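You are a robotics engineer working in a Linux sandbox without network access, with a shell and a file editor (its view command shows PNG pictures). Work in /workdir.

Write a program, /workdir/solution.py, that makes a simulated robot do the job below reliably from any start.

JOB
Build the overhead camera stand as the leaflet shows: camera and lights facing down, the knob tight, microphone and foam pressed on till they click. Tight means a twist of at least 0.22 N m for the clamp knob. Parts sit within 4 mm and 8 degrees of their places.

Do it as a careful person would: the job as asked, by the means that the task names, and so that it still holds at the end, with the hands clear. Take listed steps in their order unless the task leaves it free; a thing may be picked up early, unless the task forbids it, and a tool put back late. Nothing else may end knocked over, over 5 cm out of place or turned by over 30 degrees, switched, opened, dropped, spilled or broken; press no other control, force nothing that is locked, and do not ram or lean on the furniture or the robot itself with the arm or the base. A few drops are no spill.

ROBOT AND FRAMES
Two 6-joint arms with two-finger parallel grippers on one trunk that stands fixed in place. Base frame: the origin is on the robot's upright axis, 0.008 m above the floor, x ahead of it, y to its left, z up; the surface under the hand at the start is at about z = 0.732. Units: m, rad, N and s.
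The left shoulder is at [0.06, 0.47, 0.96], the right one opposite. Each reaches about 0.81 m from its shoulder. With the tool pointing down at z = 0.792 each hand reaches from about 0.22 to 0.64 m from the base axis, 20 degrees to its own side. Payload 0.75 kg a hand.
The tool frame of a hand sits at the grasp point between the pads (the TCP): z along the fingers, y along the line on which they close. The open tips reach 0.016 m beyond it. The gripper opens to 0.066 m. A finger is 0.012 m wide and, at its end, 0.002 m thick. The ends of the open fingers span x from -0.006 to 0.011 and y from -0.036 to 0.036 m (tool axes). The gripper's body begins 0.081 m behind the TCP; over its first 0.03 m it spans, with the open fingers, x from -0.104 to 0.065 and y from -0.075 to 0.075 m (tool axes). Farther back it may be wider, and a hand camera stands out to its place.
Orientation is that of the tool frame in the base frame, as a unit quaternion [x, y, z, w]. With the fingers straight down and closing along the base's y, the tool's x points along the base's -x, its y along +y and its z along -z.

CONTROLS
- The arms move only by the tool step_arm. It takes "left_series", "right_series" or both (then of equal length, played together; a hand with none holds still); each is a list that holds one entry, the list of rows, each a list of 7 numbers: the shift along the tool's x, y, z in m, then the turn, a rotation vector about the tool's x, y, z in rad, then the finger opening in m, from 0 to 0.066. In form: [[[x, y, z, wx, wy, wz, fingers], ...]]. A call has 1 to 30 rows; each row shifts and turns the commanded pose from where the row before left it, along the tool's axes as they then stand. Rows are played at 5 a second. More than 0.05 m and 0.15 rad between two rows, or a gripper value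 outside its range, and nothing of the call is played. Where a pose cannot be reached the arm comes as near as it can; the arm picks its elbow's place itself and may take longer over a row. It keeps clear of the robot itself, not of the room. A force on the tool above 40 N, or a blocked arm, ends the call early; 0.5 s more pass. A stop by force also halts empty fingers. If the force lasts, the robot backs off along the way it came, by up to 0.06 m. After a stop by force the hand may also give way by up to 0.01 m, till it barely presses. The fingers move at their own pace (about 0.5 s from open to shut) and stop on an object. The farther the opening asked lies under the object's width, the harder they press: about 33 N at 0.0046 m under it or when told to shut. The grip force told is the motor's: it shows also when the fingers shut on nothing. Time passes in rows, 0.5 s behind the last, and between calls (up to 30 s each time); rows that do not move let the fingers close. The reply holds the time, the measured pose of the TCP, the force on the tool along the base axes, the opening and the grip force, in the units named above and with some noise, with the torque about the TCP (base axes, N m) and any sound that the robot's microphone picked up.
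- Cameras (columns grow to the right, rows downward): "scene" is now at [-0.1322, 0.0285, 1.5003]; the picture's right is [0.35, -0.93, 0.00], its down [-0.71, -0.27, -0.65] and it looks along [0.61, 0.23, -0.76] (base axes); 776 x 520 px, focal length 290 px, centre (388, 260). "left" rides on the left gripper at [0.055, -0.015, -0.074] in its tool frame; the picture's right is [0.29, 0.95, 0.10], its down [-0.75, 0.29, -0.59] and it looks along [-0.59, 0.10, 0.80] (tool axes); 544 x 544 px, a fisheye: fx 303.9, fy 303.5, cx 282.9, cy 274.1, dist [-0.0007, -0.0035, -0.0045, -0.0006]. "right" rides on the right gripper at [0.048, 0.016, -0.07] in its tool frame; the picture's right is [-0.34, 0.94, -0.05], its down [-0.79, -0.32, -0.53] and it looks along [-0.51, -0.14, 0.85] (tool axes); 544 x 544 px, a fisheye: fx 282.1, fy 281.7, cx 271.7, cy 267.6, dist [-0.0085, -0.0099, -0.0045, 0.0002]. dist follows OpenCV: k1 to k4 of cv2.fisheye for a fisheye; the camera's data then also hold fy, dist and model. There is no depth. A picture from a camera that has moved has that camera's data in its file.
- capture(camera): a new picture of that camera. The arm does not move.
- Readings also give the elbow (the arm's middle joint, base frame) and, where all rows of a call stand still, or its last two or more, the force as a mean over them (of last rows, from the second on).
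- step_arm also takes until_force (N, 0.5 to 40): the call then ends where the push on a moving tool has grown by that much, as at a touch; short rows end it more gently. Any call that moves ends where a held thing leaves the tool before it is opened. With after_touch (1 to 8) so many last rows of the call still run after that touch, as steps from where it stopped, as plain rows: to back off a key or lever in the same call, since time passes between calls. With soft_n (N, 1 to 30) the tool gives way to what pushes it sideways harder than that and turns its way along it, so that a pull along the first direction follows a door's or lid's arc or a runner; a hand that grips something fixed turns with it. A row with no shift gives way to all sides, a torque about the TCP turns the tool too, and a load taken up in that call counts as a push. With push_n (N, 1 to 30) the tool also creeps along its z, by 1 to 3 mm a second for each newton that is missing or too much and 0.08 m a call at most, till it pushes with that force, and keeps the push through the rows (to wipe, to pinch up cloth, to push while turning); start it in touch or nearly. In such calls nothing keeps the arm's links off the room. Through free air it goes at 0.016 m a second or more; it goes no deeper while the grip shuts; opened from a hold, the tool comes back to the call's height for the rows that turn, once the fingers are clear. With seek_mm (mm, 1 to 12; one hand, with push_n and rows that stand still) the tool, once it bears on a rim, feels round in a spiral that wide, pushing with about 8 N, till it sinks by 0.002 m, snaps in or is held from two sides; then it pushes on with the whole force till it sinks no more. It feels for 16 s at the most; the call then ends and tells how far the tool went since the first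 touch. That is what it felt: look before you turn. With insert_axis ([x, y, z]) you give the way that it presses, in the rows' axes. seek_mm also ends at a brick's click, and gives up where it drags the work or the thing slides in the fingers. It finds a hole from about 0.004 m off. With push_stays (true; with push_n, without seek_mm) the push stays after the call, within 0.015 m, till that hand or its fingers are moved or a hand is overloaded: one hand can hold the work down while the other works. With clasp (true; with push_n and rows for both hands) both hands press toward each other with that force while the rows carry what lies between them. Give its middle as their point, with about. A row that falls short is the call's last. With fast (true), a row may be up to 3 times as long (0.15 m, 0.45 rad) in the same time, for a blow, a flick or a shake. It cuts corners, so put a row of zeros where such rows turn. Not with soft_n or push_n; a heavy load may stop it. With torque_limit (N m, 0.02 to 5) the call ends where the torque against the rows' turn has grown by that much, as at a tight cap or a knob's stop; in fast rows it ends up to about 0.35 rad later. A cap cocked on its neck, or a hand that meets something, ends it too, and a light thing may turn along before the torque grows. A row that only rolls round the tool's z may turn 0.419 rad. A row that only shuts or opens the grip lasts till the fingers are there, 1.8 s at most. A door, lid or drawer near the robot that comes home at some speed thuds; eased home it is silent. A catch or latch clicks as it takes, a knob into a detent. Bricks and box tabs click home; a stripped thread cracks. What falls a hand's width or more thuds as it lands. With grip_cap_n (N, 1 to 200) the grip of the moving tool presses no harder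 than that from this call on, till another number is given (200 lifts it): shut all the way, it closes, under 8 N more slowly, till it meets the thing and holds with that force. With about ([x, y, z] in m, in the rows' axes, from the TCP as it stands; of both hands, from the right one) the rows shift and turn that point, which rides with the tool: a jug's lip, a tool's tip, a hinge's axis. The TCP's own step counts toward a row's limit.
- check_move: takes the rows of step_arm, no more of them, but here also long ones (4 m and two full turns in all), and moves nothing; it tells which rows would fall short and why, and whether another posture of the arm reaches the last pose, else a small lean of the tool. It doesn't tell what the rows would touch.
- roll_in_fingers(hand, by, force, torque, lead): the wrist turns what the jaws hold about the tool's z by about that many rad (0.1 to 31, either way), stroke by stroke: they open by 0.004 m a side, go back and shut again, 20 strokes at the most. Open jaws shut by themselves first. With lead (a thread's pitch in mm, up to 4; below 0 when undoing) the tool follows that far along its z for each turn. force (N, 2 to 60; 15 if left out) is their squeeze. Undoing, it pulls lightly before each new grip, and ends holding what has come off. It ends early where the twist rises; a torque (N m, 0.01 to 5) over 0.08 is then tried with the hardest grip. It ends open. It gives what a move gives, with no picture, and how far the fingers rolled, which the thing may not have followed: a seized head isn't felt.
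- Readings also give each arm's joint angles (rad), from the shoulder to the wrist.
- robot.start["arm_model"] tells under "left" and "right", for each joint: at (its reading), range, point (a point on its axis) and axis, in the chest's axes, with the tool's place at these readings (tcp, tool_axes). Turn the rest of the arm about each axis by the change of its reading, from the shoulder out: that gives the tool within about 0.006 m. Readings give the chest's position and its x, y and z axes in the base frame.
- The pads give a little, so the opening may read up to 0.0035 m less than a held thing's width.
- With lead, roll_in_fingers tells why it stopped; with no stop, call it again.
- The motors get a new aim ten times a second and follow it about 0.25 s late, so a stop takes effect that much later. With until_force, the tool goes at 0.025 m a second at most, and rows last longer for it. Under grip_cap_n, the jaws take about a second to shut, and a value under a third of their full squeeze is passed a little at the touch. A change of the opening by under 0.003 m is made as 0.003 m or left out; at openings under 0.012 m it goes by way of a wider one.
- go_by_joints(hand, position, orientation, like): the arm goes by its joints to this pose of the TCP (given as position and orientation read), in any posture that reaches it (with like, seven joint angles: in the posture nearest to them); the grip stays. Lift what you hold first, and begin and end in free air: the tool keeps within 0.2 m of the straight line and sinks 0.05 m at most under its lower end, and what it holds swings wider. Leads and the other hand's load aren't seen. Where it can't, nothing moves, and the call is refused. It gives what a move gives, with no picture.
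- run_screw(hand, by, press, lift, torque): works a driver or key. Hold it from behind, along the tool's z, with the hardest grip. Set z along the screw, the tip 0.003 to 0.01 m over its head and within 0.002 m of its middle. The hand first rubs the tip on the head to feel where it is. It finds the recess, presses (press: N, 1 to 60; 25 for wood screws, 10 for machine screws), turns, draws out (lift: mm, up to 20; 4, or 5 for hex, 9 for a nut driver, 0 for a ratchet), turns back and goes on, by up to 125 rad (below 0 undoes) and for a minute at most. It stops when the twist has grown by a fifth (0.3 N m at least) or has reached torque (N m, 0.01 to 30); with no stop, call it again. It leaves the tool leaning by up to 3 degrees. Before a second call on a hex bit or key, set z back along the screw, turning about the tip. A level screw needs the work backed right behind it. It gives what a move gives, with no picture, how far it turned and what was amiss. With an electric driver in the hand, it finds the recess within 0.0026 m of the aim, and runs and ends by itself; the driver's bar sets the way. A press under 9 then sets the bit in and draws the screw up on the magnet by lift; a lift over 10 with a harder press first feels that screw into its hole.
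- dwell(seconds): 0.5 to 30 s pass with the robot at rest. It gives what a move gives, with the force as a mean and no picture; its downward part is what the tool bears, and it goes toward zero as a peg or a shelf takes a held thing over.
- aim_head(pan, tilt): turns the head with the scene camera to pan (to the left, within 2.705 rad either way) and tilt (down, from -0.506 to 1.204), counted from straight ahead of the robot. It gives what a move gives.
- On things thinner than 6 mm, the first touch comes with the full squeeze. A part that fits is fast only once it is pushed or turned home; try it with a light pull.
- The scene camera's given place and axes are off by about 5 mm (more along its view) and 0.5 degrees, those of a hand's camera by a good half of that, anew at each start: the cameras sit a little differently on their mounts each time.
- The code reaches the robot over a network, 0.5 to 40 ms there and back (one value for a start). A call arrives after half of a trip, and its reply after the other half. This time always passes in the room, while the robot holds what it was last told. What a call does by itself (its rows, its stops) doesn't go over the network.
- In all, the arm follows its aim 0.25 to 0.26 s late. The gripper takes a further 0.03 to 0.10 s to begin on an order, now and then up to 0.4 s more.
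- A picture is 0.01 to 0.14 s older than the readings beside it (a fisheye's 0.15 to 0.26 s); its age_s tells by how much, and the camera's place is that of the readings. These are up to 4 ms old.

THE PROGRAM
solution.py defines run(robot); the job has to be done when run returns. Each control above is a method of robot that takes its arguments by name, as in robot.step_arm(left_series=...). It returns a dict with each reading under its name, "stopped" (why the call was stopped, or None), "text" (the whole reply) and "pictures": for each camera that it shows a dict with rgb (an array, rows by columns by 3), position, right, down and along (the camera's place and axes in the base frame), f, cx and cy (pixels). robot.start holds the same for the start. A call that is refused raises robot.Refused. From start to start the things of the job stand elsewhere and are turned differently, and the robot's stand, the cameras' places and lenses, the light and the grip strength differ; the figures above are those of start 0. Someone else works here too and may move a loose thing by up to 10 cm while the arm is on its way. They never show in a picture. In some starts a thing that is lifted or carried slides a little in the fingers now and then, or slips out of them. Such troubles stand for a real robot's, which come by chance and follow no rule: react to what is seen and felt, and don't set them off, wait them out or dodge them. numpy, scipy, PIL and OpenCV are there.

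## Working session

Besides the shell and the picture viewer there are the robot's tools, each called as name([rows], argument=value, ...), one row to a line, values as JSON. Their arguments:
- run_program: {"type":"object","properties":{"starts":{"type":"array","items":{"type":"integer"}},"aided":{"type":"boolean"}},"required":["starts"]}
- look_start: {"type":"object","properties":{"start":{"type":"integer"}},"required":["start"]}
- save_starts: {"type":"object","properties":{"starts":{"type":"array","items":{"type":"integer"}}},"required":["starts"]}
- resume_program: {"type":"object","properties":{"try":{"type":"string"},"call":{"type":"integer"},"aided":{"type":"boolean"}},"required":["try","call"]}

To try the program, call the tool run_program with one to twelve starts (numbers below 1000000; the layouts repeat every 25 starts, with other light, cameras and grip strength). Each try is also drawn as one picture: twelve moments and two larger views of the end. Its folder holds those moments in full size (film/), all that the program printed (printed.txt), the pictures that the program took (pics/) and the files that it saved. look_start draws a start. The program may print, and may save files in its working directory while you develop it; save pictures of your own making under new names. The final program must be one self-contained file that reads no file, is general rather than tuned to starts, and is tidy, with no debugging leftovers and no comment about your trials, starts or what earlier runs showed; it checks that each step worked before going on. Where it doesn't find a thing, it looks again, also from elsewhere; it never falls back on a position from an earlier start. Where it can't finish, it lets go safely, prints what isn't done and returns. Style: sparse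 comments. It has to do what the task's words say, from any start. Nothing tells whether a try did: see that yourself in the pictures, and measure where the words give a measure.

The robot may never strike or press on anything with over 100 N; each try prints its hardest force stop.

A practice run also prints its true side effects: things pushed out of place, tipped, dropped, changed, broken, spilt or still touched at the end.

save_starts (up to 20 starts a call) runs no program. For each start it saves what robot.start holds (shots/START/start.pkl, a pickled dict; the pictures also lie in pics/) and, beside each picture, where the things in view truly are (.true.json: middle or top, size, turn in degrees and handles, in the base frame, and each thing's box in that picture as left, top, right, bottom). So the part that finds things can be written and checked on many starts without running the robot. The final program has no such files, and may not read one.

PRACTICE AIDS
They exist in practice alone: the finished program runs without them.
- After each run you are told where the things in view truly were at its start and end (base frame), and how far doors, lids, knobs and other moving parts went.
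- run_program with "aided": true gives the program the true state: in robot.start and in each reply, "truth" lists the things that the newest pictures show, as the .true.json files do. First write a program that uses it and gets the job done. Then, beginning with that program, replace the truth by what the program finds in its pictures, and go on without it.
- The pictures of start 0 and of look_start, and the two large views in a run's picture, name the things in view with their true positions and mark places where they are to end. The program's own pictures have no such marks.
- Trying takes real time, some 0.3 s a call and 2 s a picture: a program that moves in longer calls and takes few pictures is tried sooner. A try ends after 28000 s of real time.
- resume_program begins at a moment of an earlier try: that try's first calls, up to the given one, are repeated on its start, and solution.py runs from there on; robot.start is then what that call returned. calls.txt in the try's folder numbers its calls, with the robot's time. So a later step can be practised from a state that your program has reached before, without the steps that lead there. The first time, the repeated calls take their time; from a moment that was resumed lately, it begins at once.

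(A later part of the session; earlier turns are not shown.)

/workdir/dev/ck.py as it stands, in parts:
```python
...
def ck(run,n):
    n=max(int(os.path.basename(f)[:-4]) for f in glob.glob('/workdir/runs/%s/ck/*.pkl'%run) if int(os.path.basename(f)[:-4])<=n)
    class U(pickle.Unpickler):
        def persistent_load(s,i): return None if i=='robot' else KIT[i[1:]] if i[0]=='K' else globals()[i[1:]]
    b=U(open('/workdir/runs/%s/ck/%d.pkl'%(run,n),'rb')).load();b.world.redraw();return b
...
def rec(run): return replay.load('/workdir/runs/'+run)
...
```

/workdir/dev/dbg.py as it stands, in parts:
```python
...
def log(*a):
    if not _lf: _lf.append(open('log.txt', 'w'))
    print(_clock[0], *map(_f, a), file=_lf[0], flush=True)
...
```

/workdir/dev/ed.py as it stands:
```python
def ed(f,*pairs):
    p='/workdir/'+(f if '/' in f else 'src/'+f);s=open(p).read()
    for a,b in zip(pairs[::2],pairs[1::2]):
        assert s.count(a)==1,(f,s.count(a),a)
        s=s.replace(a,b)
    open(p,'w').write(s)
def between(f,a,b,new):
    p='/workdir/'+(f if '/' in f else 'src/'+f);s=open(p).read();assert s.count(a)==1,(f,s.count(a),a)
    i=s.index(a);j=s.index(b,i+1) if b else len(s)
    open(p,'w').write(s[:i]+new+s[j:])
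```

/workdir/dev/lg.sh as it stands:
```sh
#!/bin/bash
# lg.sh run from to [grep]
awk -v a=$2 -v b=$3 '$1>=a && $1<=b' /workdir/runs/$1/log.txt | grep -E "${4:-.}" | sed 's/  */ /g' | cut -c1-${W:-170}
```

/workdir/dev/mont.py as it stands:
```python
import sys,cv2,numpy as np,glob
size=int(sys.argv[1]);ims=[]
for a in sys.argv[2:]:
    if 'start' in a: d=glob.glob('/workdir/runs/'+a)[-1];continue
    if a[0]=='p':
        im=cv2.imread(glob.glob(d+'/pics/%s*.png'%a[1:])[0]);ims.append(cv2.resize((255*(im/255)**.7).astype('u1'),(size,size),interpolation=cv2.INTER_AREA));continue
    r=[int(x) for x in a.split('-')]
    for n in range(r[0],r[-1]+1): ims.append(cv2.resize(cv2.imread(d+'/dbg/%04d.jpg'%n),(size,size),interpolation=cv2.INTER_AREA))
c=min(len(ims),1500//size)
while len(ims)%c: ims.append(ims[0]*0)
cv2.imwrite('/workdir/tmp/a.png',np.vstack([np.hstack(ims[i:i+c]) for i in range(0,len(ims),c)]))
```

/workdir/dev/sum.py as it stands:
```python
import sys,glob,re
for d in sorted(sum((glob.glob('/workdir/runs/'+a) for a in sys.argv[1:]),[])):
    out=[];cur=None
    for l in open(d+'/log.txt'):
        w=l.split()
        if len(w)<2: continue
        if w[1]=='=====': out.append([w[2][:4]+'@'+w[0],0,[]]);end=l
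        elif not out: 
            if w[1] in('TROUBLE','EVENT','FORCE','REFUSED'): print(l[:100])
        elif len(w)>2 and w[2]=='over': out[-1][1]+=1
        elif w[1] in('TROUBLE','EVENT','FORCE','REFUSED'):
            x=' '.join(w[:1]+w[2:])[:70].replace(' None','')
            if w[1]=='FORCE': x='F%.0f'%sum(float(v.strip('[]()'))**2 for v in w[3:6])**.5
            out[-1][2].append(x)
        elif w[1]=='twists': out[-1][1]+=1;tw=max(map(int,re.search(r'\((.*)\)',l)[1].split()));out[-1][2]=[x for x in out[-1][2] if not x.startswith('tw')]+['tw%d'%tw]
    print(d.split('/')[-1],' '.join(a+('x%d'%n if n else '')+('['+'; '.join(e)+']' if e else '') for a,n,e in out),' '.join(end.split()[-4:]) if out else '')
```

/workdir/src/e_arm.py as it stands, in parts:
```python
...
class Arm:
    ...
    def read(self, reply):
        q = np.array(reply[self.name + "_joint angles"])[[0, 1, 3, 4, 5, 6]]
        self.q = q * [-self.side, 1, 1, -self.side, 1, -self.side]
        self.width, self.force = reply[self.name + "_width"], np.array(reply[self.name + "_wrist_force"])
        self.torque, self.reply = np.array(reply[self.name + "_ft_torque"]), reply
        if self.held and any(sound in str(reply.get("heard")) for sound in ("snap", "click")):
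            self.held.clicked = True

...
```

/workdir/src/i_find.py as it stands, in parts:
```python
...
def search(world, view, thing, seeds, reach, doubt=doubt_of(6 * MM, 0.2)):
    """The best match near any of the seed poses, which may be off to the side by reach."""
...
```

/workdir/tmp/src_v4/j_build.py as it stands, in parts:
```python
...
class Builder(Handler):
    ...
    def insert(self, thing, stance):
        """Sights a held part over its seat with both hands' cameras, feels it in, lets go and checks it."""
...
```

run_program(starts=[51,53,55,56,58,59,60,63,69,70,72,73])

```text
start 51: the program ran to its end; ended at 3030 s after 1979 calls; force stops 5, the hardest at 56 N; side effects: none; picture: runs/021_start51/film.png
truly, at the start (base frame, m): stand base middle [0.455, 0.028, 0.789], turned 146.0 degrees; post middle [0.625, 0.028, 0.766], turned -36.0 degrees; lamp yoke middle [0.645, 0.285, 0.774], turned 71.0 degrees; spacer block middle [0.603, 0.391, 0.764], turned -67.0 degrees; boom middle [0.494, -0.14, 0.779], turned -89.0 degrees; washer middle [0.55, 0.261, 0.765], turned 80.0 degrees; counterweight middle [0.39, 0.239, 0.758], turned 79.0 degrees; camera middle [0.342, -0.145, 0.763], turned -68.0 degrees; puck light middle [0.528, 0.197, 0.77], turned 54.0 degrees; puck light middle [0.489, 0.257, 0.77], turned 109.0 degrees; spare battery middle [0.356, -0.26, 0.764], turned -50.0 degrees; clamp knob middle [0.368, 0.18, 0.759], turned -30.0 degrees; microphone middle [0.628, -0.346, 0.765], turned 105.0 degrees; foam windshield middle [0.552, -0.414, 0.761], turned 165.0 degrees; camera stand board middle [0.554, 0.035, 0.757], turned -98.0 degrees
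truly, at the end (base frame, m): stand base middle [0.454, 0.028, 0.789], turned 146.0 degrees; post middle [0.42, -0.02, 0.873], turned -124.0 degrees; lamp yoke middle [0.44, 0.013, 0.92], turned 146.0 degrees; spacer block middle [0.418, -0.02, 0.936], turned -124.0 degrees; boom middle [0.431, 0.001, 0.958], turned 146.0 degrees; washer middle [0.417, -0.02, 0.965], turned -43.0 degrees; counterweight middle [0.387, -0.063, 0.958], turned -120.0 degrees; camera middle [0.469, 0.059, 0.96], turned 146.0 degrees; puck light middle [0.52, -0.003, 0.923], turned 52.0 degrees; puck light middle [0.394, 0.081, 0.919], turned 140.0 degrees; spare battery middle [0.374, 0.012, 0.776], turned 146.0 degrees; clamp knob middle [0.417, -0.02, 0.976], turned 20.0 degrees; microphone middle [0.442, 0.018, 0.969], turned 155.0 degrees; foam windshield middle [0.441, 0.018, 0.988], turned -159.0 degrees
Stopped: the microphone isn't mounted: it can't be found.
Not done: microphone, foam.

start 53: the program ran to its end; ended at 5065 s after 3893 calls; force stops 1, the hardest at 40 N; side effects: none; picture: runs/021_start53/film.png
truly, at the start (base frame, m): stand base middle [0.479, -0.037, 0.777], turned -105.0 degrees; post middle [0.648, -0.077, 0.754], turned -54.0 degrees; lamp yoke middle [0.701, 0.269, 0.757], turned -28.0 degrees; spacer block middle [0.619, 0.157, 0.751], turned 158.0 degrees; boom middle [0.388, -0.376, 0.76], turned -151.0 degrees; washer middle [0.536, 0.183, 0.753], turned 81.0 degrees; counterweight middle [0.42, 0.138, 0.753], turned 60.0 degrees; camera middle [0.628, -0.301, 0.759], turned 36.0 degrees; puck light middle [0.512, 0.336, 0.758], turned -109.0 degrees; puck light middle [0.429, 0.194, 0.758], turned -179.0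 degrees; spare battery middle [0.348, -0.23, 0.751], turned -160.0 degrees; clamp knob middle [0.525, 0.11, 0.754], turned -147.0 degrees; microphone middle [0.446, -0.175, 0.753], turned -59.0 degrees; foam windshield middle [0.518, -0.405, 0.757], turned 112.0 degrees; camera stand board middle [0.543, -0.042, 0.745], turned -97.0 degrees
truly, at the end (base frame, m): stand base middle [0.484, -0.033, 0.777], turned -104.0 degrees; post middle [0.541, -0.047, 0.863], turned -14.0 degrees; lamp yoke middle [0.502, -0.037, 0.91], turned -104.0 degrees; spacer block middle [0.541, -0.047, 0.928], turned -104.0 degrees; boom middle [0.516, -0.04, 0.949], turned -104.0 degrees; counterweight middle [0.591, -0.06, 0.951], turned 99.0 degrees; camera middle [0.447, -0.022, 0.949], turned -104.0 degrees; puck light middle [0.489, 0.045, 0.911], turned 163.0 degrees; puck light middle [0.452, -0.104, 0.911], turned 8.0 degrees; spare battery middle [0.496, -0.237, 0.769], turned -5.0 degrees; clamp knob middle [0.54, -0.047, 0.968], turned 84.0 degrees; microphone middle [0.449, -0.173, 0.753], turned -143.0 degrees; foam windshield middle [0.522, -0.402, 0.757], turned 112.0 degrees
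Stopped: the battery isn't mounted: the battery doesn't go in.
Not done: battery, microphone, foam.

start 55: the program ran to its end; ended at 2930 s after 2227 calls; force stops 0; side effects: none; picture: runs/021_start55/film.png
truly, at the start (base frame, m): stand base middle [0.49, 0.02, 0.782], turned -95.0 degrees; post middle [0.639, 0.001, 0.76], turned 76.0 degrees; lamp yoke middle [0.638, 0.307, 0.766], turned -38.0 degrees; spacer block middle [0.376, 0.183, 0.749], turned -9.0 degrees; boom middle [0.476, -0.124, 0.769], turned 70.0 degrees; washer middle [0.527, 0.236, 0.758], turned 102.0 degrees; counterweight middle [0.504, 0.154, 0.759], turned -2.0 degrees; camera middle [0.586, -0.228, 0.764], turned 120.0 degrees; puck light middle [0.363, 0.091, 0.756], turned -23.0 degrees; puck light middle [0.391, 0.341, 0.756], turned 149.0 degrees; spare battery middle [0.345, -0.233, 0.755], turned 5.0 degrees; clamp knob middle [0.455, 0.227, 0.76], turned 50.0 degrees; microphone middle [0.528, -0.351, 0.758], turned -140.0 degrees; foam windshield middle [0.477, -0.259, 0.762], turned -39.0 degrees; camera stand board middle [0.54, 0.016, 0.751], turned -95.0 degrees
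truly, at the end (base frame, m): stand base middle [0.486, 0.017, 0.782], turned -98.0 degrees; post middle [0.542, 0.009, 0.864], turned 82.0 degrees; lamp yoke middle [0.503, 0.014, 0.91], turned -99.0 degrees; spacer block middle [0.541, 0.009, 0.927], turned -99.0 degrees; boom middle [0.516, 0.013, 0.948], turned -99.0 degrees; washer middle [0.541, 0.008, 0.955], turned -169.0 degrees; counterweight middle [0.592, 0.0, 0.949], turned 57.0 degrees; camera middle [0.45, 0.024, 0.948], turned -99.0 degrees; puck light middle [0.462, -0.054, 0.911], turned 14.0 degrees; puck light middle [0.484, 0.092, 0.91], turned 58.0 degrees; spare battery middle [0.534, -0.048, 0.771], turned -99.0 degrees; clamp knob middle [0.541, 0.009, 0.966], turned 142.0 degrees; microphone middle [0.497, 0.016, 0.958], turned -109.0 degrees; foam windshield middle [0.497, 0.016, 0.977], turned 57.0 degrees
The stand is built.

start 56: the program ran to its end; ended at 7502 s after 5423 calls; force stops 2, the hardest at 41 N; side effects: none; picture: runs/021_start56/film.png
truly, at the start (base frame, m): stand base middle [0.503, 0.039, 0.785], turned -86.0 degrees; post middle [0.647, 0.061, 0.762], turned -65.0 degrees; lamp yoke middle [0.612, 0.367, 0.768], turned 117.0 degrees; spacer block middle [0.466, 0.193, 0.76], turned 120.0 degrees; boom middle [0.483, -0.141, 0.773], turned -80.0 degrees; washer middle [0.507, 0.266, 0.761], turned -114.0 degrees; counterweight middle [0.368, 0.171, 0.754], turned -80.0 degrees; camera middle [0.507, -0.291, 0.767], turned -176.0 degrees; puck light middle [0.424, 0.409, 0.766], turned 18.0 degrees; puck light middle [0.41, 0.361, 0.766], turned -111.0 degrees; spare battery middle [0.695, -0.128, 0.761], turned 61.0 degrees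; clamp knob middle [0.602, 0.161, 0.762], turned -30.0 degrees; microphone middle [0.558, -0.347, 0.754], turned -45.0 degrees; foam windshield middle [0.627, -0.17, 0.765], turned -139.0 degrees; camera stand board middle [0.544, 0.048, 0.753], turned -89.0 degrees
truly, at the end (base frame, m): stand base middle [0.476, 0.077, 0.785], turned -105.0 degrees; post middle [0.532, 0.063, 0.869], turned -15.0 degrees; lamp yoke middle [0.494, 0.074, 0.915], turned -107.0 degrees; spacer block middle [0.531, 0.063, 0.933], turned 76.0 degrees; boom middle [0.507, 0.07, 0.954], turned -106.0 degrees; washer middle [0.531, 0.063, 0.961], turned -23.0 degrees; counterweight middle [0.581, 0.05, 0.956], turned -27.0 degrees; camera middle [0.441, 0.088, 0.954], turned -106.0 degrees; puck light middle [0.442, 0.012, 0.916], turned -165.0 degrees; puck light middle [0.486, 0.155, 0.916], turned 149.0 degrees; spare battery middle [0.479, -0.109, 0.777], turned -1.0 degrees; clamp knob middle [0.531, 0.063, 0.972], turned 38.0 degrees; microphone middle [0.488, 0.076, 0.965], turned -31.0 degrees; foam windshield middle [0.487, 0.076, 0.984], turned 104.0 degrees
Stopped: the battery isn't mounted: the battery doesn't go in.
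Not done: battery, microphone, foam.

start 58: the program ran to its end; ended at 2885 s after 2047 calls; force stops 0; side effects: none; picture: runs/021_start58/film.png
truly, at the start (base frame, m): stand base middle [0.426, 0.14, 0.772], turned -88.0 degrees; post middle [0.591, 0.125, 0.748], turned -52.0 degrees; lamp yoke middle [0.561, 0.33, 0.755], turned 168.0 degrees; spacer block middle [0.303, 0.08, 0.737], turned -154.0 degrees; boom middle [0.466, -0.058, 0.761], turned -88.0 degrees; washer middle [0.439, 0.354, 0.747], turned -94.0 degrees; counterweight middle [0.305, 0.32, 0.744], turned -71.0 degrees; camera middle [0.501, -0.21, 0.753], turned 180.0 degrees; puck light middle [0.345, 0.386, 0.752], turned 130.0 degrees; puck light middle [0.282, 0.463, 0.75], turned -92.0 degrees; spare battery middle [0.555, -0.256, 0.747], turned 57.0 degrees; clamp knob middle [0.423, 0.484, 0.748], turned -72.0 degrees; microphone middle [0.402, -0.106, 0.747], turned 13.0 degrees; foam windshield middle [0.34, -0.212, 0.751], turned -44.0 degrees; camera stand board middle [0.483, 0.121, 0.739], turned -88.0 degrees
truly, at the end (base frame, m): stand base middle [0.428, 0.137, 0.772], turned -88.0 degrees; post middle [0.489, 0.14, 0.861], turned -88.0 degrees; lamp yoke middle [0.448, 0.138, 0.909], turned -88.0 degrees; spacer block middle [0.488, 0.14, 0.927], turned -88.0 degrees; boom middle [0.462, 0.139, 0.95], turned -88.0 degrees; washer middle [0.488, 0.139, 0.958], turned 159.0 degrees; counterweight middle [0.543, 0.142, 0.952], turned 115.0 degrees; camera middle [0.389, 0.136, 0.95], turned -88.0 degrees; puck light middle [0.418, 0.057, 0.91], turned -168.0 degrees; puck light middle [0.412, 0.217, 0.91], turned 28.0 degrees;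 spare battery middle [0.492, 0.079, 0.761], turned 93.0 degrees; clamp knob middle [0.488, 0.14, 0.969], turned 79.0 degrees; microphone middle [0.441, 0.138, 0.961], turned -99.0 degrees; foam windshield middle [0.441, 0.138, 0.981], turned 77.0 degrees
The stand is built.

start 59: the program ran to its end; ended at 1970 s after 1345 calls; force stops 0; side effects: none; picture: runs/021_start59/film.png
truly, at the start (base frame, m): stand base middle [0.469, 0.001, 0.788], turned -96.0 degrees; post middle [0.614, -0.022, 0.766], turned -69.0 degrees; lamp yoke middle [0.615, 0.206, 0.773], turned -88.0 degrees; spacer block middle [0.437, 0.207, 0.763], turned 87.0 degrees; boom middle [0.568, -0.178, 0.777], turned 87.0 degrees; washer middle [0.512, 0.22, 0.764], turned 81.0 degrees; counterweight middle [0.375, 0.274, 0.757], turned -19.0 degrees; camera middle [0.422, -0.193, 0.771], turned -49.0 degrees; puck light middle [0.423, 0.418, 0.762], turned -9.0 degrees; puck light middle [0.376, 0.211, 0.762], turned 174.0 degrees; spare battery middle [0.445, -0.303, 0.765], turned -167.0 degrees; clamp knob middle [0.477, 0.389, 0.758], turned 59.0 degrees; microphone middle [0.346, -0.048, 0.757], turned -19.0 degrees; foam windshield middle [0.574, -0.368, 0.768], turned -174.0 degrees; camera stand board middle [0.521, -0.004, 0.757], turned -96.0 degrees
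truly, at the end (base frame, m): stand base middle [0.47, 0.0, 0.788], turned -96.0 degrees; post middle [0.527, -0.006, 0.872], turned -96.0 degrees; lamp yoke middle [0.488, -0.001, 0.918], turned -97.0 degrees; spacer block middle [0.527, -0.006, 0.936], turned 173.0 degrees; boom middle [0.501, -0.003, 0.957], turned -98.0 degrees; washer middle [0.527, -0.006, 0.964], turned 119.0 degrees; counterweight middle [0.579, -0.013, 0.958], turned 1.0 degrees; camera middle [0.434, 0.007, 0.957], turned -97.0 degrees; puck light middle [0.448, -0.072, 0.919], turned -106.0 degrees; puck light middle [0.466, 0.077, 0.919], turned 118.0 degrees; spare battery middle [0.522, -0.064, 0.777], turned -96.0 degrees; clamp knob middle [0.526, -0.006, 0.975], turned 135.0 degrees; microphone middle [0.482, 0.0, 0.968], turned -99.0 degrees; foam windshield middle [0.482, 0.0, 0.986], turned -16.0 degrees
The stand is built.

start 60: the program ran to its end; ended at 2085 s after 1194 calls; force stops 0; side effects: stand lamp1 on the floor; picture: runs/021_start60/film.png
truly, at the start (base frame, m): stand base middle [0.432, -0.025, 0.781], turned -175.0 degrees; post middle [0.592, -0.024, 0.759], turned -39.0 degrees; lamp yoke middle [0.658, 0.292, 0.763], turned -178.0 degrees; spacer block middle [0.476, 0.293, 0.756], turned -101.0 degrees; boom middle [0.484, -0.269, 0.768], turned 139.0 degrees; washer middle [0.477, 0.194, 0.757], turned -58.0 degrees; counterweight middle [0.404, 0.281, 0.758], turned 119.0 degrees; camera middle [0.408, -0.39, 0.763], turned 42.0 degrees; puck light middle [0.312, 0.141, 0.755], turned -123.0 degrees; puck light middle [0.331, 0.36, 0.755], turned -3.0 degrees; spare battery middle [0.623, -0.289, 0.758], turned 58.0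 degrees; clamp knob middle [0.631, 0.079, 0.759], turned -120.0 degrees; microphone middle [0.401, -0.242, 0.758], turned -174.0 degrees; foam windshield middle [0.63, -0.182, 0.761], turned -73.0 degrees; painting t-shirt middle [0.531, -0.776, 0.767], its own corners (two of the hem, then the upper outer ends) [[0.548, -0.785, 0.743], [0.517, -0.725, 0.743], [0.496, -0.688, 0.747], [0.593, -0.852, 0.742]], the middle of its top edge [0.535, -0.661, 0.743], 24% lying open
truly, at the end (base frame, m): stand base middle [0.432, -0.024, 0.781], turned -174.0 degrees; post middle [0.438, -0.081, 0.866], turned -84.0 degrees; lamp yoke middle [0.434, -0.042, 0.913], turned -175.0 degrees; spacer block middle [0.438, -0.081, 0.93], turned -85.0 degrees; boom middle [0.435, -0.056, 0.952], turned -175.0 degrees; washer middle [0.437, -0.081, 0.959], turned -159.0 degrees; counterweight middle [0.442, -0.133, 0.953], turned 119.0 degrees; camera middle [0.429, 0.013, 0.951], turned -175.0 degrees; puck light middle [0.719, 0.09, 0.755], turned -92.0 degrees; spare battery middle [0.38, -0.088, 0.772], turned -174.0 degrees; clamp knob middle [0.438, -0.081, 0.97], turned 163.0 degrees; microphone middle [0.401, -0.242, 0.758], turned -177.0 degrees
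Stopped: the first light isn't mounted: it can't be found.
Not done: first light, second light, microphone, foam.

start 63: the program ran to its end; ended at 1977 s after 1382 calls; force stops 0; side effects: none; picture: runs/021_start63/film.png
truly, at the start (base frame, m): stand base middle [0.373, -0.02, 0.773], turned -97.0 degrees; post middle [0.553, -0.032, 0.75], turned 41.0 degrees; lamp yoke middle [0.652, 0.304, 0.752], turned 97.0 degrees; spacer block middle [0.37, 0.237, 0.747], turned 161.0 degrees; boom middle [0.416, -0.168, 0.762], turned -84.0 degrees; washer middle [0.448, 0.228, 0.748], turned -113.0 degrees; counterweight middle [0.307, 0.13, 0.746], turned -102.0 degrees; camera middle [0.445, -0.318, 0.754], turned -160.0 degrees; puck light middle [0.415, 0.432, 0.751], turned -33.0 degrees; puck light middle [0.586, 0.144, 0.754], turned -93.0 degrees; spare battery middle [0.544, -0.279, 0.749], turned -134.0 degrees; clamp knob middle [0.5, 0.022, 0.75], turned -28.0 degrees; microphone middle [0.396, -0.237, 0.749], turned 21.0 degrees; foam windshield middle [0.324, -0.353, 0.752], turned 132.0 degrees; camera stand board middle [0.46, -0.004, 0.74], turned -96.0 degrees
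truly, at the end (base frame, m): stand base middle [0.374, -0.02, 0.773], turned -97.0 degrees; post middle [0.434, -0.028, 0.862], turned 83.0 degrees; lamp yoke middle [0.393, -0.022, 0.911], turned -98.0 degrees; spacer block middle [0.434, -0.028, 0.929], turned -98.0 degrees; boom middle [0.407, -0.024, 0.951], turned -98.0 degrees; washer middle [0.434, -0.028, 0.959], turned 169.0 degrees; counterweight middle [0.488, -0.035, 0.953], turned 43.0 degrees; camera middle [0.335, -0.013, 0.951], turned -98.0 degrees; puck light middle [0.371, 0.061, 0.911], turned 156.0 degrees; puck light middle [0.349, -0.096, 0.912], turned -176.0 degrees; spare battery middle [0.428, -0.089, 0.763], turned -97.0 degrees; clamp knob middle [0.433, -0.027, 0.97], turned 20.0 degrees; microphone middle [0.386, -0.021, 0.963], turned -104.0 degrees; foam windshield middle [0.386, -0.02, 0.983], turned -50.0 degrees
The stand is built.

start 69: the program ran to its end; ended at 5675 s after 4739 calls; force stops 0; side effects: none; picture: runs/021_start69/film.png
truly, at the start (base frame, m): stand base middle [0.473, -0.016, 0.777], turned -98.0 degrees; post middle [0.61, -0.03, 0.754], turned 45.0 degrees; lamp yoke middle [0.624, 0.297, 0.76], turned 102.0 degrees; spacer block middle [0.344, -0.074, 0.743], turned -129.0 degrees; boom middle [0.477, -0.164, 0.766], turned 79.0 degrees; washer middle [0.495, 0.225, 0.752], turned -79.0 degrees; counterweight middle [0.38, 0.141, 0.753], turned 83.0 degrees; camera middle [0.476, -0.257, 0.758], turned 50.0 degrees; puck light middle [0.525, 0.177, 0.758], turned 16.0 degrees; puck light middle [0.383, 0.408, 0.75], turned -179.0 degrees; spare battery middle [0.665, -0.293, 0.752], turned 41.0 degrees; clamp knob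 middle [0.525, 0.333, 0.754], turned -93.0 degrees; microphone middle [0.608, -0.382, 0.753], turned 101.0 degrees; foam windshield middle [0.502, -0.375, 0.756], turned 40.0 degrees; camera stand board middle [0.521, 0.002, 0.745], turned -92.0 degrees
truly, at the end (base frame, m): stand base middle [0.486, -0.005, 0.777], turned -97.0 degrees; post middle [0.544, -0.011, 0.862], turned 83.0 degrees; lamp yoke middle [0.505, -0.006, 0.909], turned -97.0 degrees; spacer block middle [0.544, -0.011, 0.926], turned -7.0 degrees; boom middle [0.518, -0.008, 0.948], turned -97.0 degrees; washer middle [0.544, -0.011, 0.955], turned -18.0 degrees; counterweight middle [0.388, 0.149, 0.753], turned 83.0 degrees; camera middle [0.485, -0.249, 0.758], turned 50.0 degrees; puck light middle [0.448, -0.175, 0.762], turned 9.0 degrees; puck light middle [0.383, 0.408, 0.75], turned -179.0 degrees; spare battery middle [0.539, -0.07, 0.766], turned 83.0 degrees; clamp knob middle [0.543, -0.011, 0.966], turned -43.0 degrees; microphone middle [0.617, -0.375, 0.753], turned 101.0 degrees; foam windshield middle [0.511, -0.367, 0.756], turned 41.0 degrees
Stopped: the first light isn't mounted: the first light doesn't go in.
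Not done: first light, second light, weight, camera, microphone, foam.

start 70: the program ran to its end; ended at 2924 s after 1795 calls; force stops 0; side effects: stand lamp0 is still touched; picture: runs/021_start70/film.png
truly, at the start (base frame, m): stand base middle [0.487, -0.027, 0.779], turned -94.0 degrees; post middle [0.632, -0.047, 0.756], turned 59.0 degrees; lamp yoke middle [0.651, 0.213, 0.764], turned 88.0 degrees; spacer block middle [0.522, 0.333, 0.753], turned 85.0 degrees; boom middle [0.45, -0.218, 0.766], turned 103.0 degrees; washer middle [0.533, 0.196, 0.754], turned -95.0 degrees; counterweight middle [0.461, 0.343, 0.755], turned -9.0 degrees; camera middle [0.531, -0.39, 0.76], turned 136.0 degrees; puck light middle [0.474, 0.14, 0.76], turned 74.0 degrees; puck light middle [0.449, 0.187, 0.76], turned 156.0 degrees; spare battery middle [0.351, -0.366, 0.755], turned 82.0 degrees; clamp knob middle [0.553, 0.269, 0.756], turned -45.0 degrees; microphone middle [0.444, -0.32, 0.755], turned -124.0 degrees; foam windshield middle [0.648, -0.19, 0.758], turned -167.0 degrees; camera stand board middle [0.53, -0.038, 0.746], turned -98.0 degrees
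truly, at the end (base frame, m): stand base middle [0.488, -0.027, 0.779], turned -94.0 degrees; post middle [0.548, -0.031, 0.868], turned 86.0 degrees; lamp yoke middle [0.507, -0.028, 0.916], turned -94.0 degrees; spacer block middle [0.548, -0.032, 0.934], turned 85.0 degrees; boom middle [0.521, -0.03, 0.957], turned -95.0 degrees; washer middle [0.547, -0.032, 0.964], turned -56.0 degrees; counterweight middle [0.602, -0.037, 0.958], turned -140.0 degrees; camera middle [0.449, -0.023, 0.957], turned -94.0 degrees; puck light middle [0.104, -0.002, 0.159], turned 84.0 degrees; puck light middle [0.468, -0.104, 0.916], turned 143.0 degrees; spare battery middle [0.545, -0.092, 0.768], turned 86.0 degrees; clamp knob middle [0.547, -0.032, 0.976], turned -168.0 degrees; microphone middle [0.443, -0.319, 0.755], turned 149.0 degrees; foam windshield middle [0.648, -0.19, 0.758], turned -167.0 degrees
Stopped: the second light isn't mounted: it can't be found.
Not done: second light, microphone, foam.

start 72: the program ran to its end; ended at 3177 s after 2323 calls; force stops 0; side effects: none; picture: runs/021_start72/film.png
truly, at the start (base frame, m): stand base middle [0.456, 0.103, 0.791], turned -1.0 degrees; post middle [0.585, 0.06, 0.767], turned -56.0 degrees; lamp yoke middle [0.606, 0.414, 0.774], turned 101.0 degrees; spacer block middle [0.344, 0.257, 0.761], turned -10.0 degrees; boom middle [0.488, -0.099, 0.78], turned -92.0 degrees; washer middle [0.48, 0.302, 0.766], turned 78.0 degrees; counterweight middle [0.491, 0.431, 0.766], turned 22.0 degrees; camera middle [0.324, -0.16, 0.767], turned 13.0 degrees; puck light middle [0.346, 0.329, 0.767], turned 93.0 degrees; puck light middle [0.335, 0.389, 0.763], turned -22.0 degrees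; spare battery middle [0.434, -0.279, 0.766], turned -125.0 degrees; clamp knob middle [0.436, 0.347, 0.767], turned 115.0 degrees; microphone middle [0.615, -0.297, 0.766], turned -175.0 degrees; foam windshield middle [0.636, -0.138, 0.77], turned -91.0 degrees; camera stand board middle [0.506, 0.07, 0.758], turned -92.0 degrees
truly, at the end (base frame, m): stand base middle [0.457, 0.103, 0.791], turned -4.0 degrees; post middle [0.461, 0.162, 0.877], turned -94.0 degrees; lamp yoke middle [0.459, 0.122, 0.925], turned -4.0 degrees; spacer block middle [0.461, 0.162, 0.943], turned 87.0 degrees; boom middle [0.459, 0.136, 0.965], turned -4.0 degrees; washer middle [0.461, 0.162, 0.972], turned -7.0 degrees; counterweight middle [0.465, 0.215, 0.966], turned 130.0 degrees; camera middle [0.455, 0.066, 0.964], turned -4.0 degrees; puck light middle [0.534, 0.084, 0.925], turned -163.0 degrees; puck light middle [0.38, 0.094, 0.926], turned 150.0 degrees; spare battery middle [0.52, 0.159, 0.78], turned 177.0 degrees; clamp knob middle [0.461, 0.161, 0.983], turned -172.0 degrees; microphone middle [0.458, 0.115, 0.976], turned -87.0 degrees; foam windshield middle [0.458, 0.115, 0.995], turned -40.0 degrees
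The stand is built.

start 73: the program ran to its end; ended at 1102 s after 662 calls; force stops 0; side effects: none; picture: runs/021_start73/film.png
truly, at the start (base frame, m): stand base middle [0.392, 0.011, 0.773], turned -94.0 degrees; post middle [0.512, -0.024, 0.75], turned -63.0 degrees; lamp yoke middle [0.55, 0.246, 0.757], turned -96.0 degrees; spacer block middle [0.453, 0.16, 0.747], turned -99.0 degrees; boom middle [0.347, -0.217, 0.759], turned -71.0 degrees; washer middle [0.432, 0.222, 0.748], turned -102.0 degrees; counterweight middle [0.298, 0.277, 0.745], turned -2.0 degrees; camera middle [0.443, -0.388, 0.754], turned 134.0 degrees; puck light middle [0.425, 0.382, 0.753], turned -48.0 degrees; puck light middle [0.327, 0.189, 0.753], turned 41.0 degrees; spare battery middle [0.522, -0.321, 0.749], turned -1.0 degrees; clamp knob middle [0.619, 0.049, 0.744], turned -162.0 degrees; microphone middle [0.579, -0.123, 0.748], turned -94.0 degrees; foam windshield middle [0.618, -0.18, 0.744], turned -8.0 degrees; camera stand board middle [0.439, -0.009, 0.74], turned -96.0 degrees
truly, at the end (base frame, m): stand base middle [0.392, 0.011, 0.773], turned -94.0 degrees; post middle [0.453, 0.006, 0.861], turned -4.0 degrees; lamp yoke middle [0.411, 0.009, 0.909], turned -94.0 degrees; spacer block middle [0.452, 0.006, 0.928], turned -94.0 degrees; boom middle [0.425, 0.008, 0.95], turned -94.0 degrees; washer middle [0.452, 0.006, 0.958], turned 83.0 degrees; counterweight middle [0.298, 0.277, 0.745], turned -2.0 degrees; camera middle [0.443, -0.388, 0.754], turned 133.0 degrees; puck light middle [0.425, 0.382, 0.753], turned -48.0 degrees; puck light middle [0.327, 0.189, 0.753], turned 41.0 degrees; spare battery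 middle [0.522, -0.321, 0.749], turned -1.0 degrees; clamp knob middle [0.619, 0.049, 0.744], turned -162.0 degrees; microphone middle [0.579, -0.123, 0.748], turned -94.0 degrees; foam windshield middle [0.618, -0.18, 0.744], turned -8.0 degrees
Stopped: the knob isn't mounted: it can't be found.
Not done: knob, battery, first light, second light, weight, camera, microphone, foam.
```

```bash
cd /workdir; python3 - <<'E'
import sys;sys.path.insert(0,'dev')
from ed import *
open('dev/sum.py','w').write('''import sys,glob,re
def short(x):
    x=re.sub(r'stopped in row \\d+ \\(\\w+ hand\\): ','',x)
    for a,b in (('held thing','SLIP'),("doesn't go in",'noin'),("stand isn't",'nostand'),("isn't where",'gone'),('no free way','noway'),('has shifted','shifted'),("didn't close",'badclose'),('met something','met'),('no grasp','nograsp'),('no room','noroom')):
        if a in x: return b+'+thud'*('thud' in x)
    return x[:28]
for d in sorted(sum((glob.glob('/workdir/runs/'+a) for a in sys.argv[1:]),[])):
    out=[['prep',0,[],0]]
    for l in open(d+'/log.txt'):
        w=l.split()
        if len(w)<3: continue
        if w[1]=='=====': out.append([(w[2][:4] if not out[-1][4:]==[w[2]] else '')+'@'+w[0],0,[],0,w[2]]);end=l
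        elif w[2]=='over': out[-1][1]+=1
        elif w[1]=='FORCE': out[-1][3]=max(out[-1][3],sum(float(v.strip('[]()'))**2 for v in w[3:6])**.5)
        elif w[1] in('TROUBLE','EVENT','REFUSED') and 'arm stopped: stopped' not in l: out[-1][2].append(w[0]+' '+short(' '.join(w[2:]).replace('None','').strip()))
        elif w[1]=='twists': out[-1][1]+=1;tw=max(map(int,re.search(r'\\((.*)\\)',l)[1].split()));out[-1][2]=[x for x in out[-1][2] if not x.startswith('tw')]+['tw%d'%tw]
    print(d.split('start')[-1]+':',' '.join(a+('x%d'%n if n else '')+('['+';'.join(e)+']' if e else '')+('F%.0f'%f if f else '') for a,n,e,f,*_ in out if a!='prep' or e),' '.join(end.split()[-4:]))
''')
E
python3 dev/sum.py '021*'
```

```text
51: post@60 @90x1 yoke@144x2 spac@209x2 boom@260 @294x2 wash@346x2 knob@411x1 tigh@462x19[tw43] batt@800x15[1079 noin]F19 @1083 @1096x2 firs@1165x1 seco@1217x1 weig@1270x1 came@1318 @1352x2 micr@1437x1[1477 snap] foam@1482x1[1521 snap] micr@1617[1667 the force on the tool passed;1685 the force on the tool passed;1699 the force on the tool passed] @1769[1823 the force on the tool passed;1890 the force on the tool passed]F28 END@1979 t 3030 cpu 416
53: post@49 @79x2 yoke@145 @177x2 spac@240 @270x2 boom@334x2 wash@390x1 knob@435x1 tigh@483x21[tw46] batt@797 @831x15[1115 noin] @1119x15F19 firs@1401 @1435x1 seco@1488x1 weig@1530x1 came@1585 @1620x1 batt@1742[1755 the force on the tool passed]F37 @1759 @1789x7[1915 shifted] @1919 @1932x15[2114 noin] @2118x15[2307 noin] @2311x15[2498 noin] @2502x15[2704 noin] @2708x15[2889 noin] @2893x15[3078 noin] @3082x15[3276 noin] @3280x15[3475 noin] @3479x15[3662 noin] @3666x15[3871 noin] END@3893 t 5065 cpu 595
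55: post@52 @78x1 yoke@132x2 spac@201x2 boom@262 @292x2 wash@347x15[636 noin] @640x7 knob@786x1 tigh@835x28[tw48] batt@1224x15[1496 noin] @1500x15 firs@1727x1 seco@1782x2 weig@1846x1 came@1889x1 micr@1987x4[2069 snap]F19 foam@2074x2[2145 snap] END@2227 t 2930 cpu 243
56: post@52 @81x1 yoke@142 @174x2 spac@234x2 boom@295[308 the right arm can't reach th] @310 @340[355 gone] @358x2 wash@425x1 knob@472x2 tigh@541x34[tw41] batt@1026 @1054[1069 met] @1072x1F25 firs@1129x1 seco@1178x1 weig@1230x2 came@1284x1 micr@1348x1[1397 snap] foam@1402[1424 shifted] @1428x8[1571 thud;1576 the force on the tool passed]F38 @1581x2[1626 snap] firs@1862 @1900x8[2049 shifted]F34 @2053[2058 shifted] @2062 @2070[2099 nostand] @2104x15[2340 noin] @2344x15[2664 noin] @2668x15[2986 noin] @2990x15[3238 noin] @3242x15[3474 noin] @3478x15[3723 noin] @3727x2 seco@3771 @3801x1 came@3863[3868 gone] @3888x1 batt@4037[4063 shifted] @4067 @4080x15[4330 noin] @4334x15[4544 noin] @4548x15[4769 noin] @4773x15[4987 noin] @4991 @5006 @5041x4[5123 the force on the tool passed]F38 @5128[5135 shifted] @5139 @5150x15[5363 noin] @5367 @5383 END@5423 t 7502 cpu 1089
58: post@111x1 yoke@162x2 spac@227x2 boom@300 @328x3 wash@393x1 knob@437x1 tigh@484x8[tw41] batt@703x1 firs@748x1 seco@792 @824x15[1115 noin] @1119x15[1382 noin] @1386x15[1648 noin] @1652x3 weig@1735x1 came@1781x1 micr@1879x1[1926 snap]F21 foam@1931x1[1979 snap] END@2047 t 2885 cpu 387
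59: post@51 @78x1 yoke@135x2 spac@196x2 boom@260 @291x2 wash@351x1 knob@396x1 tigh@450x9[tw2;580 gone] @592x5[tw3;670 gone] @682x8[tw44] batt@800 @833x2 firs@905x1 seco@965x1 weig@1013 @1044x1 came@1089x1 micr@1176x1[1220 snap] foam@1225x1[1267 snap] END@1345 t 1970 cpu 188
60: post@76 @107x1 yoke@156 @191x2 spac@249x2 boom@312[333 SLIP] @337x2 wash@393x1 knob@445x1 tigh@494x6[tw48] batt@655x1 firs@705x1 seco@750x1 weig@800x1[824 thud, thud;825 thud] came@856x1 firs@1002[1010 nograsp] @1012[1018 nograsp] @1020[1026 nograsp] @1028[1034 nograsp] @1036[1042 nograsp] @1044[1050 nograsp] @1052[1058 nograsp] @1060[1066 nograsp] @1068[1074 nograsp] @1076[1082 nograsp] @1084[1090 nograsp] @1092[1098 nograsp] @1100[1106 nograsp] @1108 END@1194 t 2085 cpu 450
63: post@72x2 yoke@132 @166x2 spac@222x4 boom@310x2 wash@360x1 knob@412x2 tigh@479x17[tw48] batt@785x9 firs@925x1 seco@974[998 SLIP] @1002 @1037x1 weig@1080x2 came@1150x1 micr@1223x1[1278 snap]F21 foam@1283x1[1328 snap] END@1382 t 1977 cpu 189
69: post@118x1 yoke@175 @209x2 spac@271x2 boom@334 @364x2 wash@425x2 knob@490x1 tigh@533x23[tw47] batt@865[886 shifted] @890[894 shifted] @898 @910x4 firs@987 @1023x15[1326 noin] @1330x15[1631 noin] @1635x15[1904 noin] @1908x15[2202 noin] @2206x15[2481 noin] @2485x15[2757 noin] @2761x15[3022 noin] @3026x15[3308 noin] @3312x15[3582 noin] @3586x15[3864 noin] @3868x15[4134 noin] @4138x15[4437 noin] @4441x15[4719 noin] END@4739 t 5675 cpu 608
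70: post@52 @85x1 yoke@133 @163x2 spac@223 @253x2 boom@316x2 wash@372x2 knob@433x1 tigh@482x30[tw44] batt@914x1 firs@959 @992x1 seco@1051x1 weig@1099 @1134x1[1186 thud, thud, thud, thud] came@1189x1 firs@1425 @1457x1 seco@1511 @1655 END@1795 t 2924 cpu 420
72: post@52x2 yoke@126x2 spac@184x2 boom@243 @275x2 wash@324x1 knob@366x1 tigh@411x8[tw45] batt@618 @650x15[847 noin] @851x15[1046 noin] @1050x15[1250 noin] @1254x15[1452 noin] @1456 @1471 @1505[1528 gone] @1531x15[1779 noin] @1783x8 firs@1913x1 seco@1962x1 weig@2011x1 came@2063x1 micr@2152[2181 shifted] @2185x1[2214 snap]F20 foam@2219x1[2253 snap] END@2323 t 3177 cpu 380
73: post@63[75 gone] @77x1 yoke@165x2 spac@246x2 boom@309x2 wash@365x1 knob@413 @513 END@662 t 1102 cpu 171
```

```bash
cd /workdir && cat > dev/pr.sh <<'E'
#!/bin/bash
# probes: pr.sh run from to
awk -v a=$2 -v b=$3 '$1>=a && $1<=b' /workdir/runs/$1/log.txt | grep -E " (h|over|entered|press) " | sed 's/[][]/ /g' | awk '{if($3=="h") printf "%.1f(%.0f) ",$4-$7,$14; else if($2=="entered") printf "<%s %s %s> ",$3,$4,$5; else if($3=="press") printf "P%s:%s(%.0f) ",$4,$6,$11; else printf "\n%s %s: ",$1,$4}'; echo
E
chmod +x dev/pr.sh; for a in "51 800 900" "53 831 930" "55 1224 1320" "72 650 740" "63 785 925" "55 347 430" "58 824 900" "69 1023 1110"; do set -- $a; echo; echo -n "== $1 "; W=200 dev/lg.sh 021_start$1 $2 $3 'plan' | tail -2 | tr '\n' ' '; dev/pr.sh 021_start$1 $2 $3 | head -6; done
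```

```text
== 51 832 in hand vs plan [-0.0 -0.9 1.7 -13.2 -5.3 8.4] 832 plan battery ((right [0.373 0.011 0.767] lean 54 w 47 10)) 
851 4.2: 4.7(2) 1.4(2) <0.9 2.9 0.6> 
861 4.2: 4.8(2) 2.4(4) 1.2(8) <1.1 2.3 1.1> 1.8(-3) 1.9(3) 1.4(12) <1.0 2.1 0.6> 
883 4.2: 5.1(2) 3.5(2) 2.0(4) 1.8(8) <0.1 2.4 0.6> 1.9(7) 2.2(6) <0.5 2.5 0.4> 
897 4.2: 4.5(1) 1.6(2) 2.0(4) 

== 53 852 in hand vs plan [1.0 -0.0 -0.0 4.7 -0.7 -4.8] 852 plan battery ((right [0.524 -0.107 0.756] lean 60 w 31 5.1)) 
871 4.3: 6.2(3) 4.9(7) 
884 4.9: 5.0(2) 5.1(4) 5.3(6) 
896 5.3: 5.3(3) 5.8(3) 5.8(7) 
911 5.8: 4.4(1) 2.2(3) <0.6 2.5 1.2> 1.5(-2) 1.6(9) <2.9 2.8 3.3> 
930 5.8: 

== 55 1245 in hand vs plan [0.9 -0.1 1.7 -7.3 2.7 5.5] 1245 plan battery ((right [0.538 -0.042 0.761] lean 37 w 30 6.6)) 
1257 4.2: 2.3(2) 1.1(3) <2.1 0.5 0.5> 1.1(1) 0.4(6) <3.3 0.0 0.7> 
1276 4.2: 5.5(3) 6.4(7) 
1293 5.7: 5.9(1) 4.5(3) 5.7(5) 
1305 5.7: 4.6(2) 5.7(2) 5.3(6) 
1316 5.7: 5.8(2) 4.5(1) 4.8(4) 0.1(5) 

== 72 674 in hand vs plan [-0.1 1.8 3.3 18.7 -18.3 6.6] 674 plan battery ((left [0.516 0.159 0.769] lean 39 w 48 5.5)) 
687 4.3: 3.4(4) 3.9(6) 
696 4.3: 5.5(2) 5.7(4) 5.1(7) 
706 5.1: 7.0(2) 4.6(3) 4.8(6) 
717 5.1: 5.4(4) 4.6(6) 
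728 5.1: 4.3(2) 3.8(3) 4.0(6) 

== 63 807 in hand vs plan [-1.4 0.6 -1.3 -4.3 -11.8 2.3] 807 plan battery ((right [0.428 -0.087 0.751] lean 29 w 32 7.4)) 
822 4.5: 5.3(1) 4.7(2) 3.7(5) 
830 4.5: 4.4(1) 3.7(4) 4.4(5) 
845 4.5: 4.1(3) 3.7(6) 
851 4.5: 4.1(1) 3.3(3) 3.3(8) 
866 4.5: 4.2(2) 4.6(4) 3.6(9) 

== 55 369 in hand vs plan [-0.3 -1.5 -0.8 -3.7 -1.2 -0.7] 369 plan washer ((left [0.543 0.017 0.954] lean 38 w 22 3.2)) 
384 13.5: 7.8(-0) <1.6 6.7 1.1> 5.8(2) 5.9(4) 6.6(6) 5.5(9) 5.3(2) 5.5(2) <0.1 5.8 0.4> 
405 13.5: 12.9(2) 10.4(2) <0.3 10.3 0.6> 5.2(4) 5.3(3) 5.7(5) <2.1 5.7 0.4> 
423 13.5: 13.2(1) 13.5(3) 13.6(6) 

== 58 850 in hand vs plan [0.8 0.7 0.4 0.7 -13.2 4.5] 850 plan second light ((left [0.410 0.216 0.896] lean 90 w 40 9.4)) 
862 9.4: 8.7(2) 6.7(1) <0.7 6.7 0.6> 4.8(6) 4.0(9) 3.4(0) 3.3(8) <0.9 2.7 0.4> 
875 9.4: 8.8(1) 7.1(2) 6.9(5) 6.4(8) <0.6 6.7 1.4> 4.4(5) 3.1(8) 2.8(6) <1.0 3.4 0.7> 
891 9.4: 9.9(0) 7.0(2) 7.2(5) 7.5(7) <0.6 6.7 1.5> 6.7(7) 3.6(0) 3.9(5) <0.4 3.8 0.4> 

== 69 1045 in hand vs plan [-1.9 0.1 4.1 5.6 17.8 -4.7] 1045 plan first light ((right [0.451 -0.092 0.894] lean 39 w 38 5.4)) 
1056 9.0: 6.5(1) 6.2(2) <0.6 5.2 0.3> 6.1(7) 5.8(7) 5.4(3) 5.6(5) <0.5 4.8 0.6> 
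1073 9.0: 7.7(2) 5.7(2) <0.5 5.9 0.1> 5.0(6) 5.2(7) 4.0(1) 4.0(4) <0.4 2.9 0.1> 
1094 9.0: 8.5(1) 7.1(2) 7.1(7) <1.5 6.1 0.3> 6.2(10) 7.0(4) <1.3 6.0 0.6> 
1106 9.0: 8.3(1) 6.5(1) 4.7(2) <0.8 5.0 0.4> 
```

```bash
cd /workdir && dev/lg.sh 021_start72 670 716 'battery|base| over' | cut -c1-110 | head -30; python3 dev/mont.py 480 021_start72 $(dev/lg.sh 021_start72 688 696 'battery track' | awk '{print $3}' | head -2) $(dev/lg.sh 021_start72 697 706 'r battery track' | awk '{print $3}' | head -1)
```

```text
674 see 463 l battery track ok 0.73 n120 s7 [-0.2 2.7 2.6 36.3 -23.8 12.0]
674 plan battery ((left [0.516 0.159 0.769] lean 39 w 48 5.5))
679 see 464 l battery track ok 0.67 n120 s2 [0.3 0.4 0.9 31.0 -4.4 -0.8]
679 see 465 l base track ok 0.78 n582 s7 [0.1 0.4 0.3 4.0 -5.8 -2.3]
684 see 467 l battery track ok 0.63 n120 s1 [0.1 0.3 0.4 16.5 -13.3 0.9]
684 see 468 l battery rival BAD 0.66 n120 s0 [0.9 0.2 2.2 -74.6 -97.7 7.6]
684 see 469 l base track ok 0.79 n600 s10 [-1.9 0.2 -0.7 0.3 3.8 -0.8]
685 see 471 r base track ok 0.64 n620 s5 [2.1 -0.5 -0.5 -1.1 -1.3 1.7]
685 see 477 r battery track ok 0.45 n101 s1 [-0.1 -0.3 -0.1 -18.6 -2.5 1.2]
687 l over 4.3 [0.000 0.000 0.000] [0.2 -0.0 -0.1 1.5 -4.4 -0.1] F [-2.3 1.1 1.0] w 47.3 
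692 see 478 l battery track ok 0.64 n120 s1 [0.2 0.2 0.5 16.3 -14.0 5.4]
692 see 479 l battery rival BAD 0.64 n120 s0 [0.4 0.7 1.5 19.4 -48.0 18.2]
692 see 480 l base track ok 0.78 n604 s3 [1.4 -0.3 0.1 -0.2 -1.2 2.5]
693 see 482 r base track ok 0.67 n574 s31 [-1.3 0.1 0.0 -0.5 0.7 -2.4]
693 see 488 r battery track ok 0.60 n100 s11 [-0.3 0.1 0.7 -22.7 6.7 0.4]
696 l over 4.3 [0.000 0.000 0.000] [-0.3 0.0 -1.0 -1.4 2.6 2.1] F [0.600 -0.500 0.300] w 47.3 
704 see 489 l battery track ok 0.61 n120 s2 [0.2 0.2 0.2 -0.2 -24.2 7.5]
704 see 490 l battery rival BAD 0.63 n120 s0 [0.4 0.5 0.9 28.5 -56.4 16.4]
704 see 491 l base track ok 0.79 n603 s6 [0.4 -0.1 0.5 -0.2 -0.7 1.6]
705 see 493 r base track BAD 0.09 n597 s1 [-0.0 -0.0 0.1 0.5 0.6 2.9]
705 see 499 r battery track BAD 0.37 n101 s5 [0.3 -0.4 -0.4 -9.2 -12.7 2.7]
706 l over 5.1 [0.000 0.000 0.000] [-0.2 -0.1 -1.4 1.3 2.2 -2.8] F [-3.9 0.6 1.1] w 47.3 
712 see 500 l battery track ok 0.63 n120 s1 [0.1 0.1 0.2 -1.3 -19.2 2.3]
712 see 501 l battery rival BAD 0.65 n120 s0 [0.4 0.3 0.8 31.0 -49.9 13.4]
712 see 502 l base track ok 0.79 n601 s1 [0.3 -0.2 0.2 0.3 -1.0 2.1]
713 see 504 r base track BAD 0.12 n598 s14 [1.0 0.4 0.2 0.1 0.2 -5.5]
713 see 510 r battery track BAD 0.26 n100 s5 [0.6 -0.1 0.1 16.2 -7.9 1.7]
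```

View /workdir/tmp/a.png

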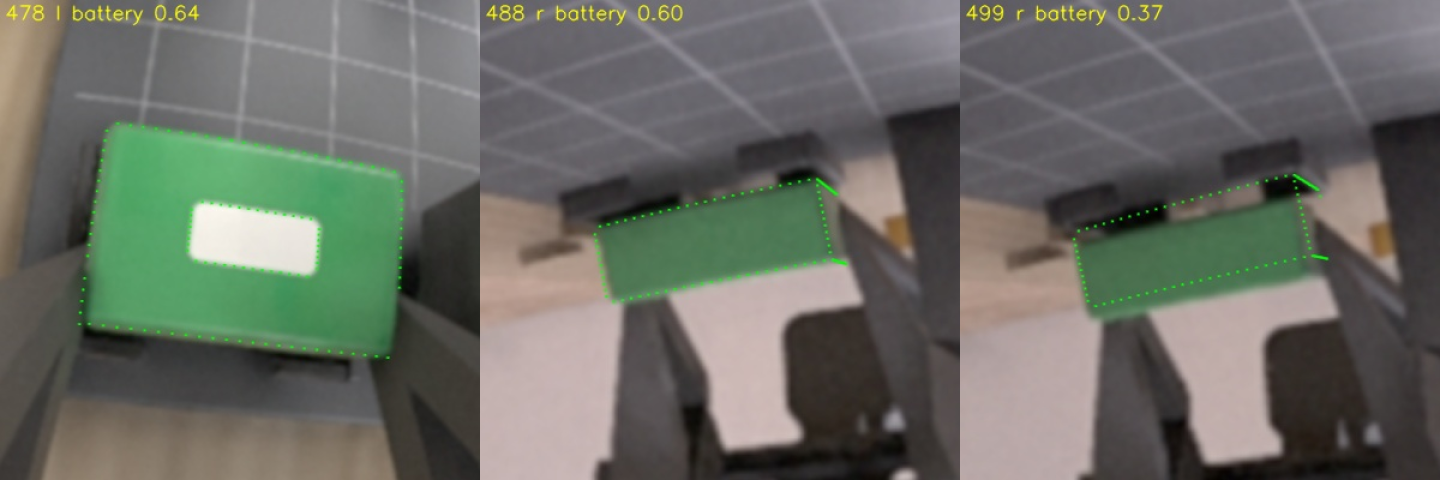

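```bash
cd /workdir && cat > tmp/t2.py <<'E'
exec(open('/workdir/dev/ck.py').read())
np.set_printoptions(precision=4)
R=rec('021_start72')
for i in range(683,714):
    n,k,r=R[i]
    if n=='capture':
        if k['camera']=='right': print(i,'cap',r['pictures']['right']['position'],np.array(r['pictures']['right']['along']))
    elif i in(683,686,691,697,700,701,702,703,707,711): print(i,n,k.get('hand') or list(k)[0],r['right_joint angles'],r['right_wrist_force'])
E
python3 tmp/t2.py
```

```text
683 step_arm left_series [0.714, 0.927, 0.0, 1.325, -1.218, -0.59, 0.915] [0.0, -0.7, -0.2]
685 cap [ 0.4534 -0.036   0.8116] [0.3911 0.9055 0.1649]
686 step_arm left_series [0.714, 0.927, 0.0, 1.325, -1.218, -0.59, 0.915] [0.7, -0.1, 0.0]
691 step_arm left_series [0.714, 0.927, 0.0, 1.325, -1.218, -0.59, 0.915] [-0.3, 0.2, -0.3]
693 cap [ 0.4534 -0.036   0.8116] [0.3911 0.9055 0.1649]
697 step_arm left_series [0.714, 0.927, 0.0, 1.325, -1.218, -0.59, 0.915] [-0.1, 0.7, -1.5]
700 step_arm left_series [0.714, 0.927, 0.0, 1.325, -1.218, -0.59, 0.915] [0.3, -0.3, 0.3]
701 step_arm left_series [0.714, 0.927, 0.0, 1.325, -1.218, -0.59, 0.915] [0.3, -0.4, -0.5]
702 step_arm right_series [0.714, 0.927, 0.0, 1.325, -1.211, -0.599, 0.906] [1.1, 0.5, -0.2]
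703 go_by_joints right [0.714, 0.927, 0.0, 1.325, -1.204, -0.597, 0.902] [0.0, 0.3, -0.9]
705 cap [ 0.4533 -0.036   0.812 ] [0.3809 0.9091 0.1688]
707 step_arm left_series [0.714, 0.927, 0.0, 1.325, -1.222, -0.597, 0.906] [0.1, -0.7, 0.0]
711 step_arm left_series [0.714, 0.927, 0.0, 1.325, -1.222, -0.597, 0.906] [-0.9, -0.3, -0.2]
713 cap [ 0.4533 -0.036   0.812 ] [0.3809 0.9091 0.1687]
```

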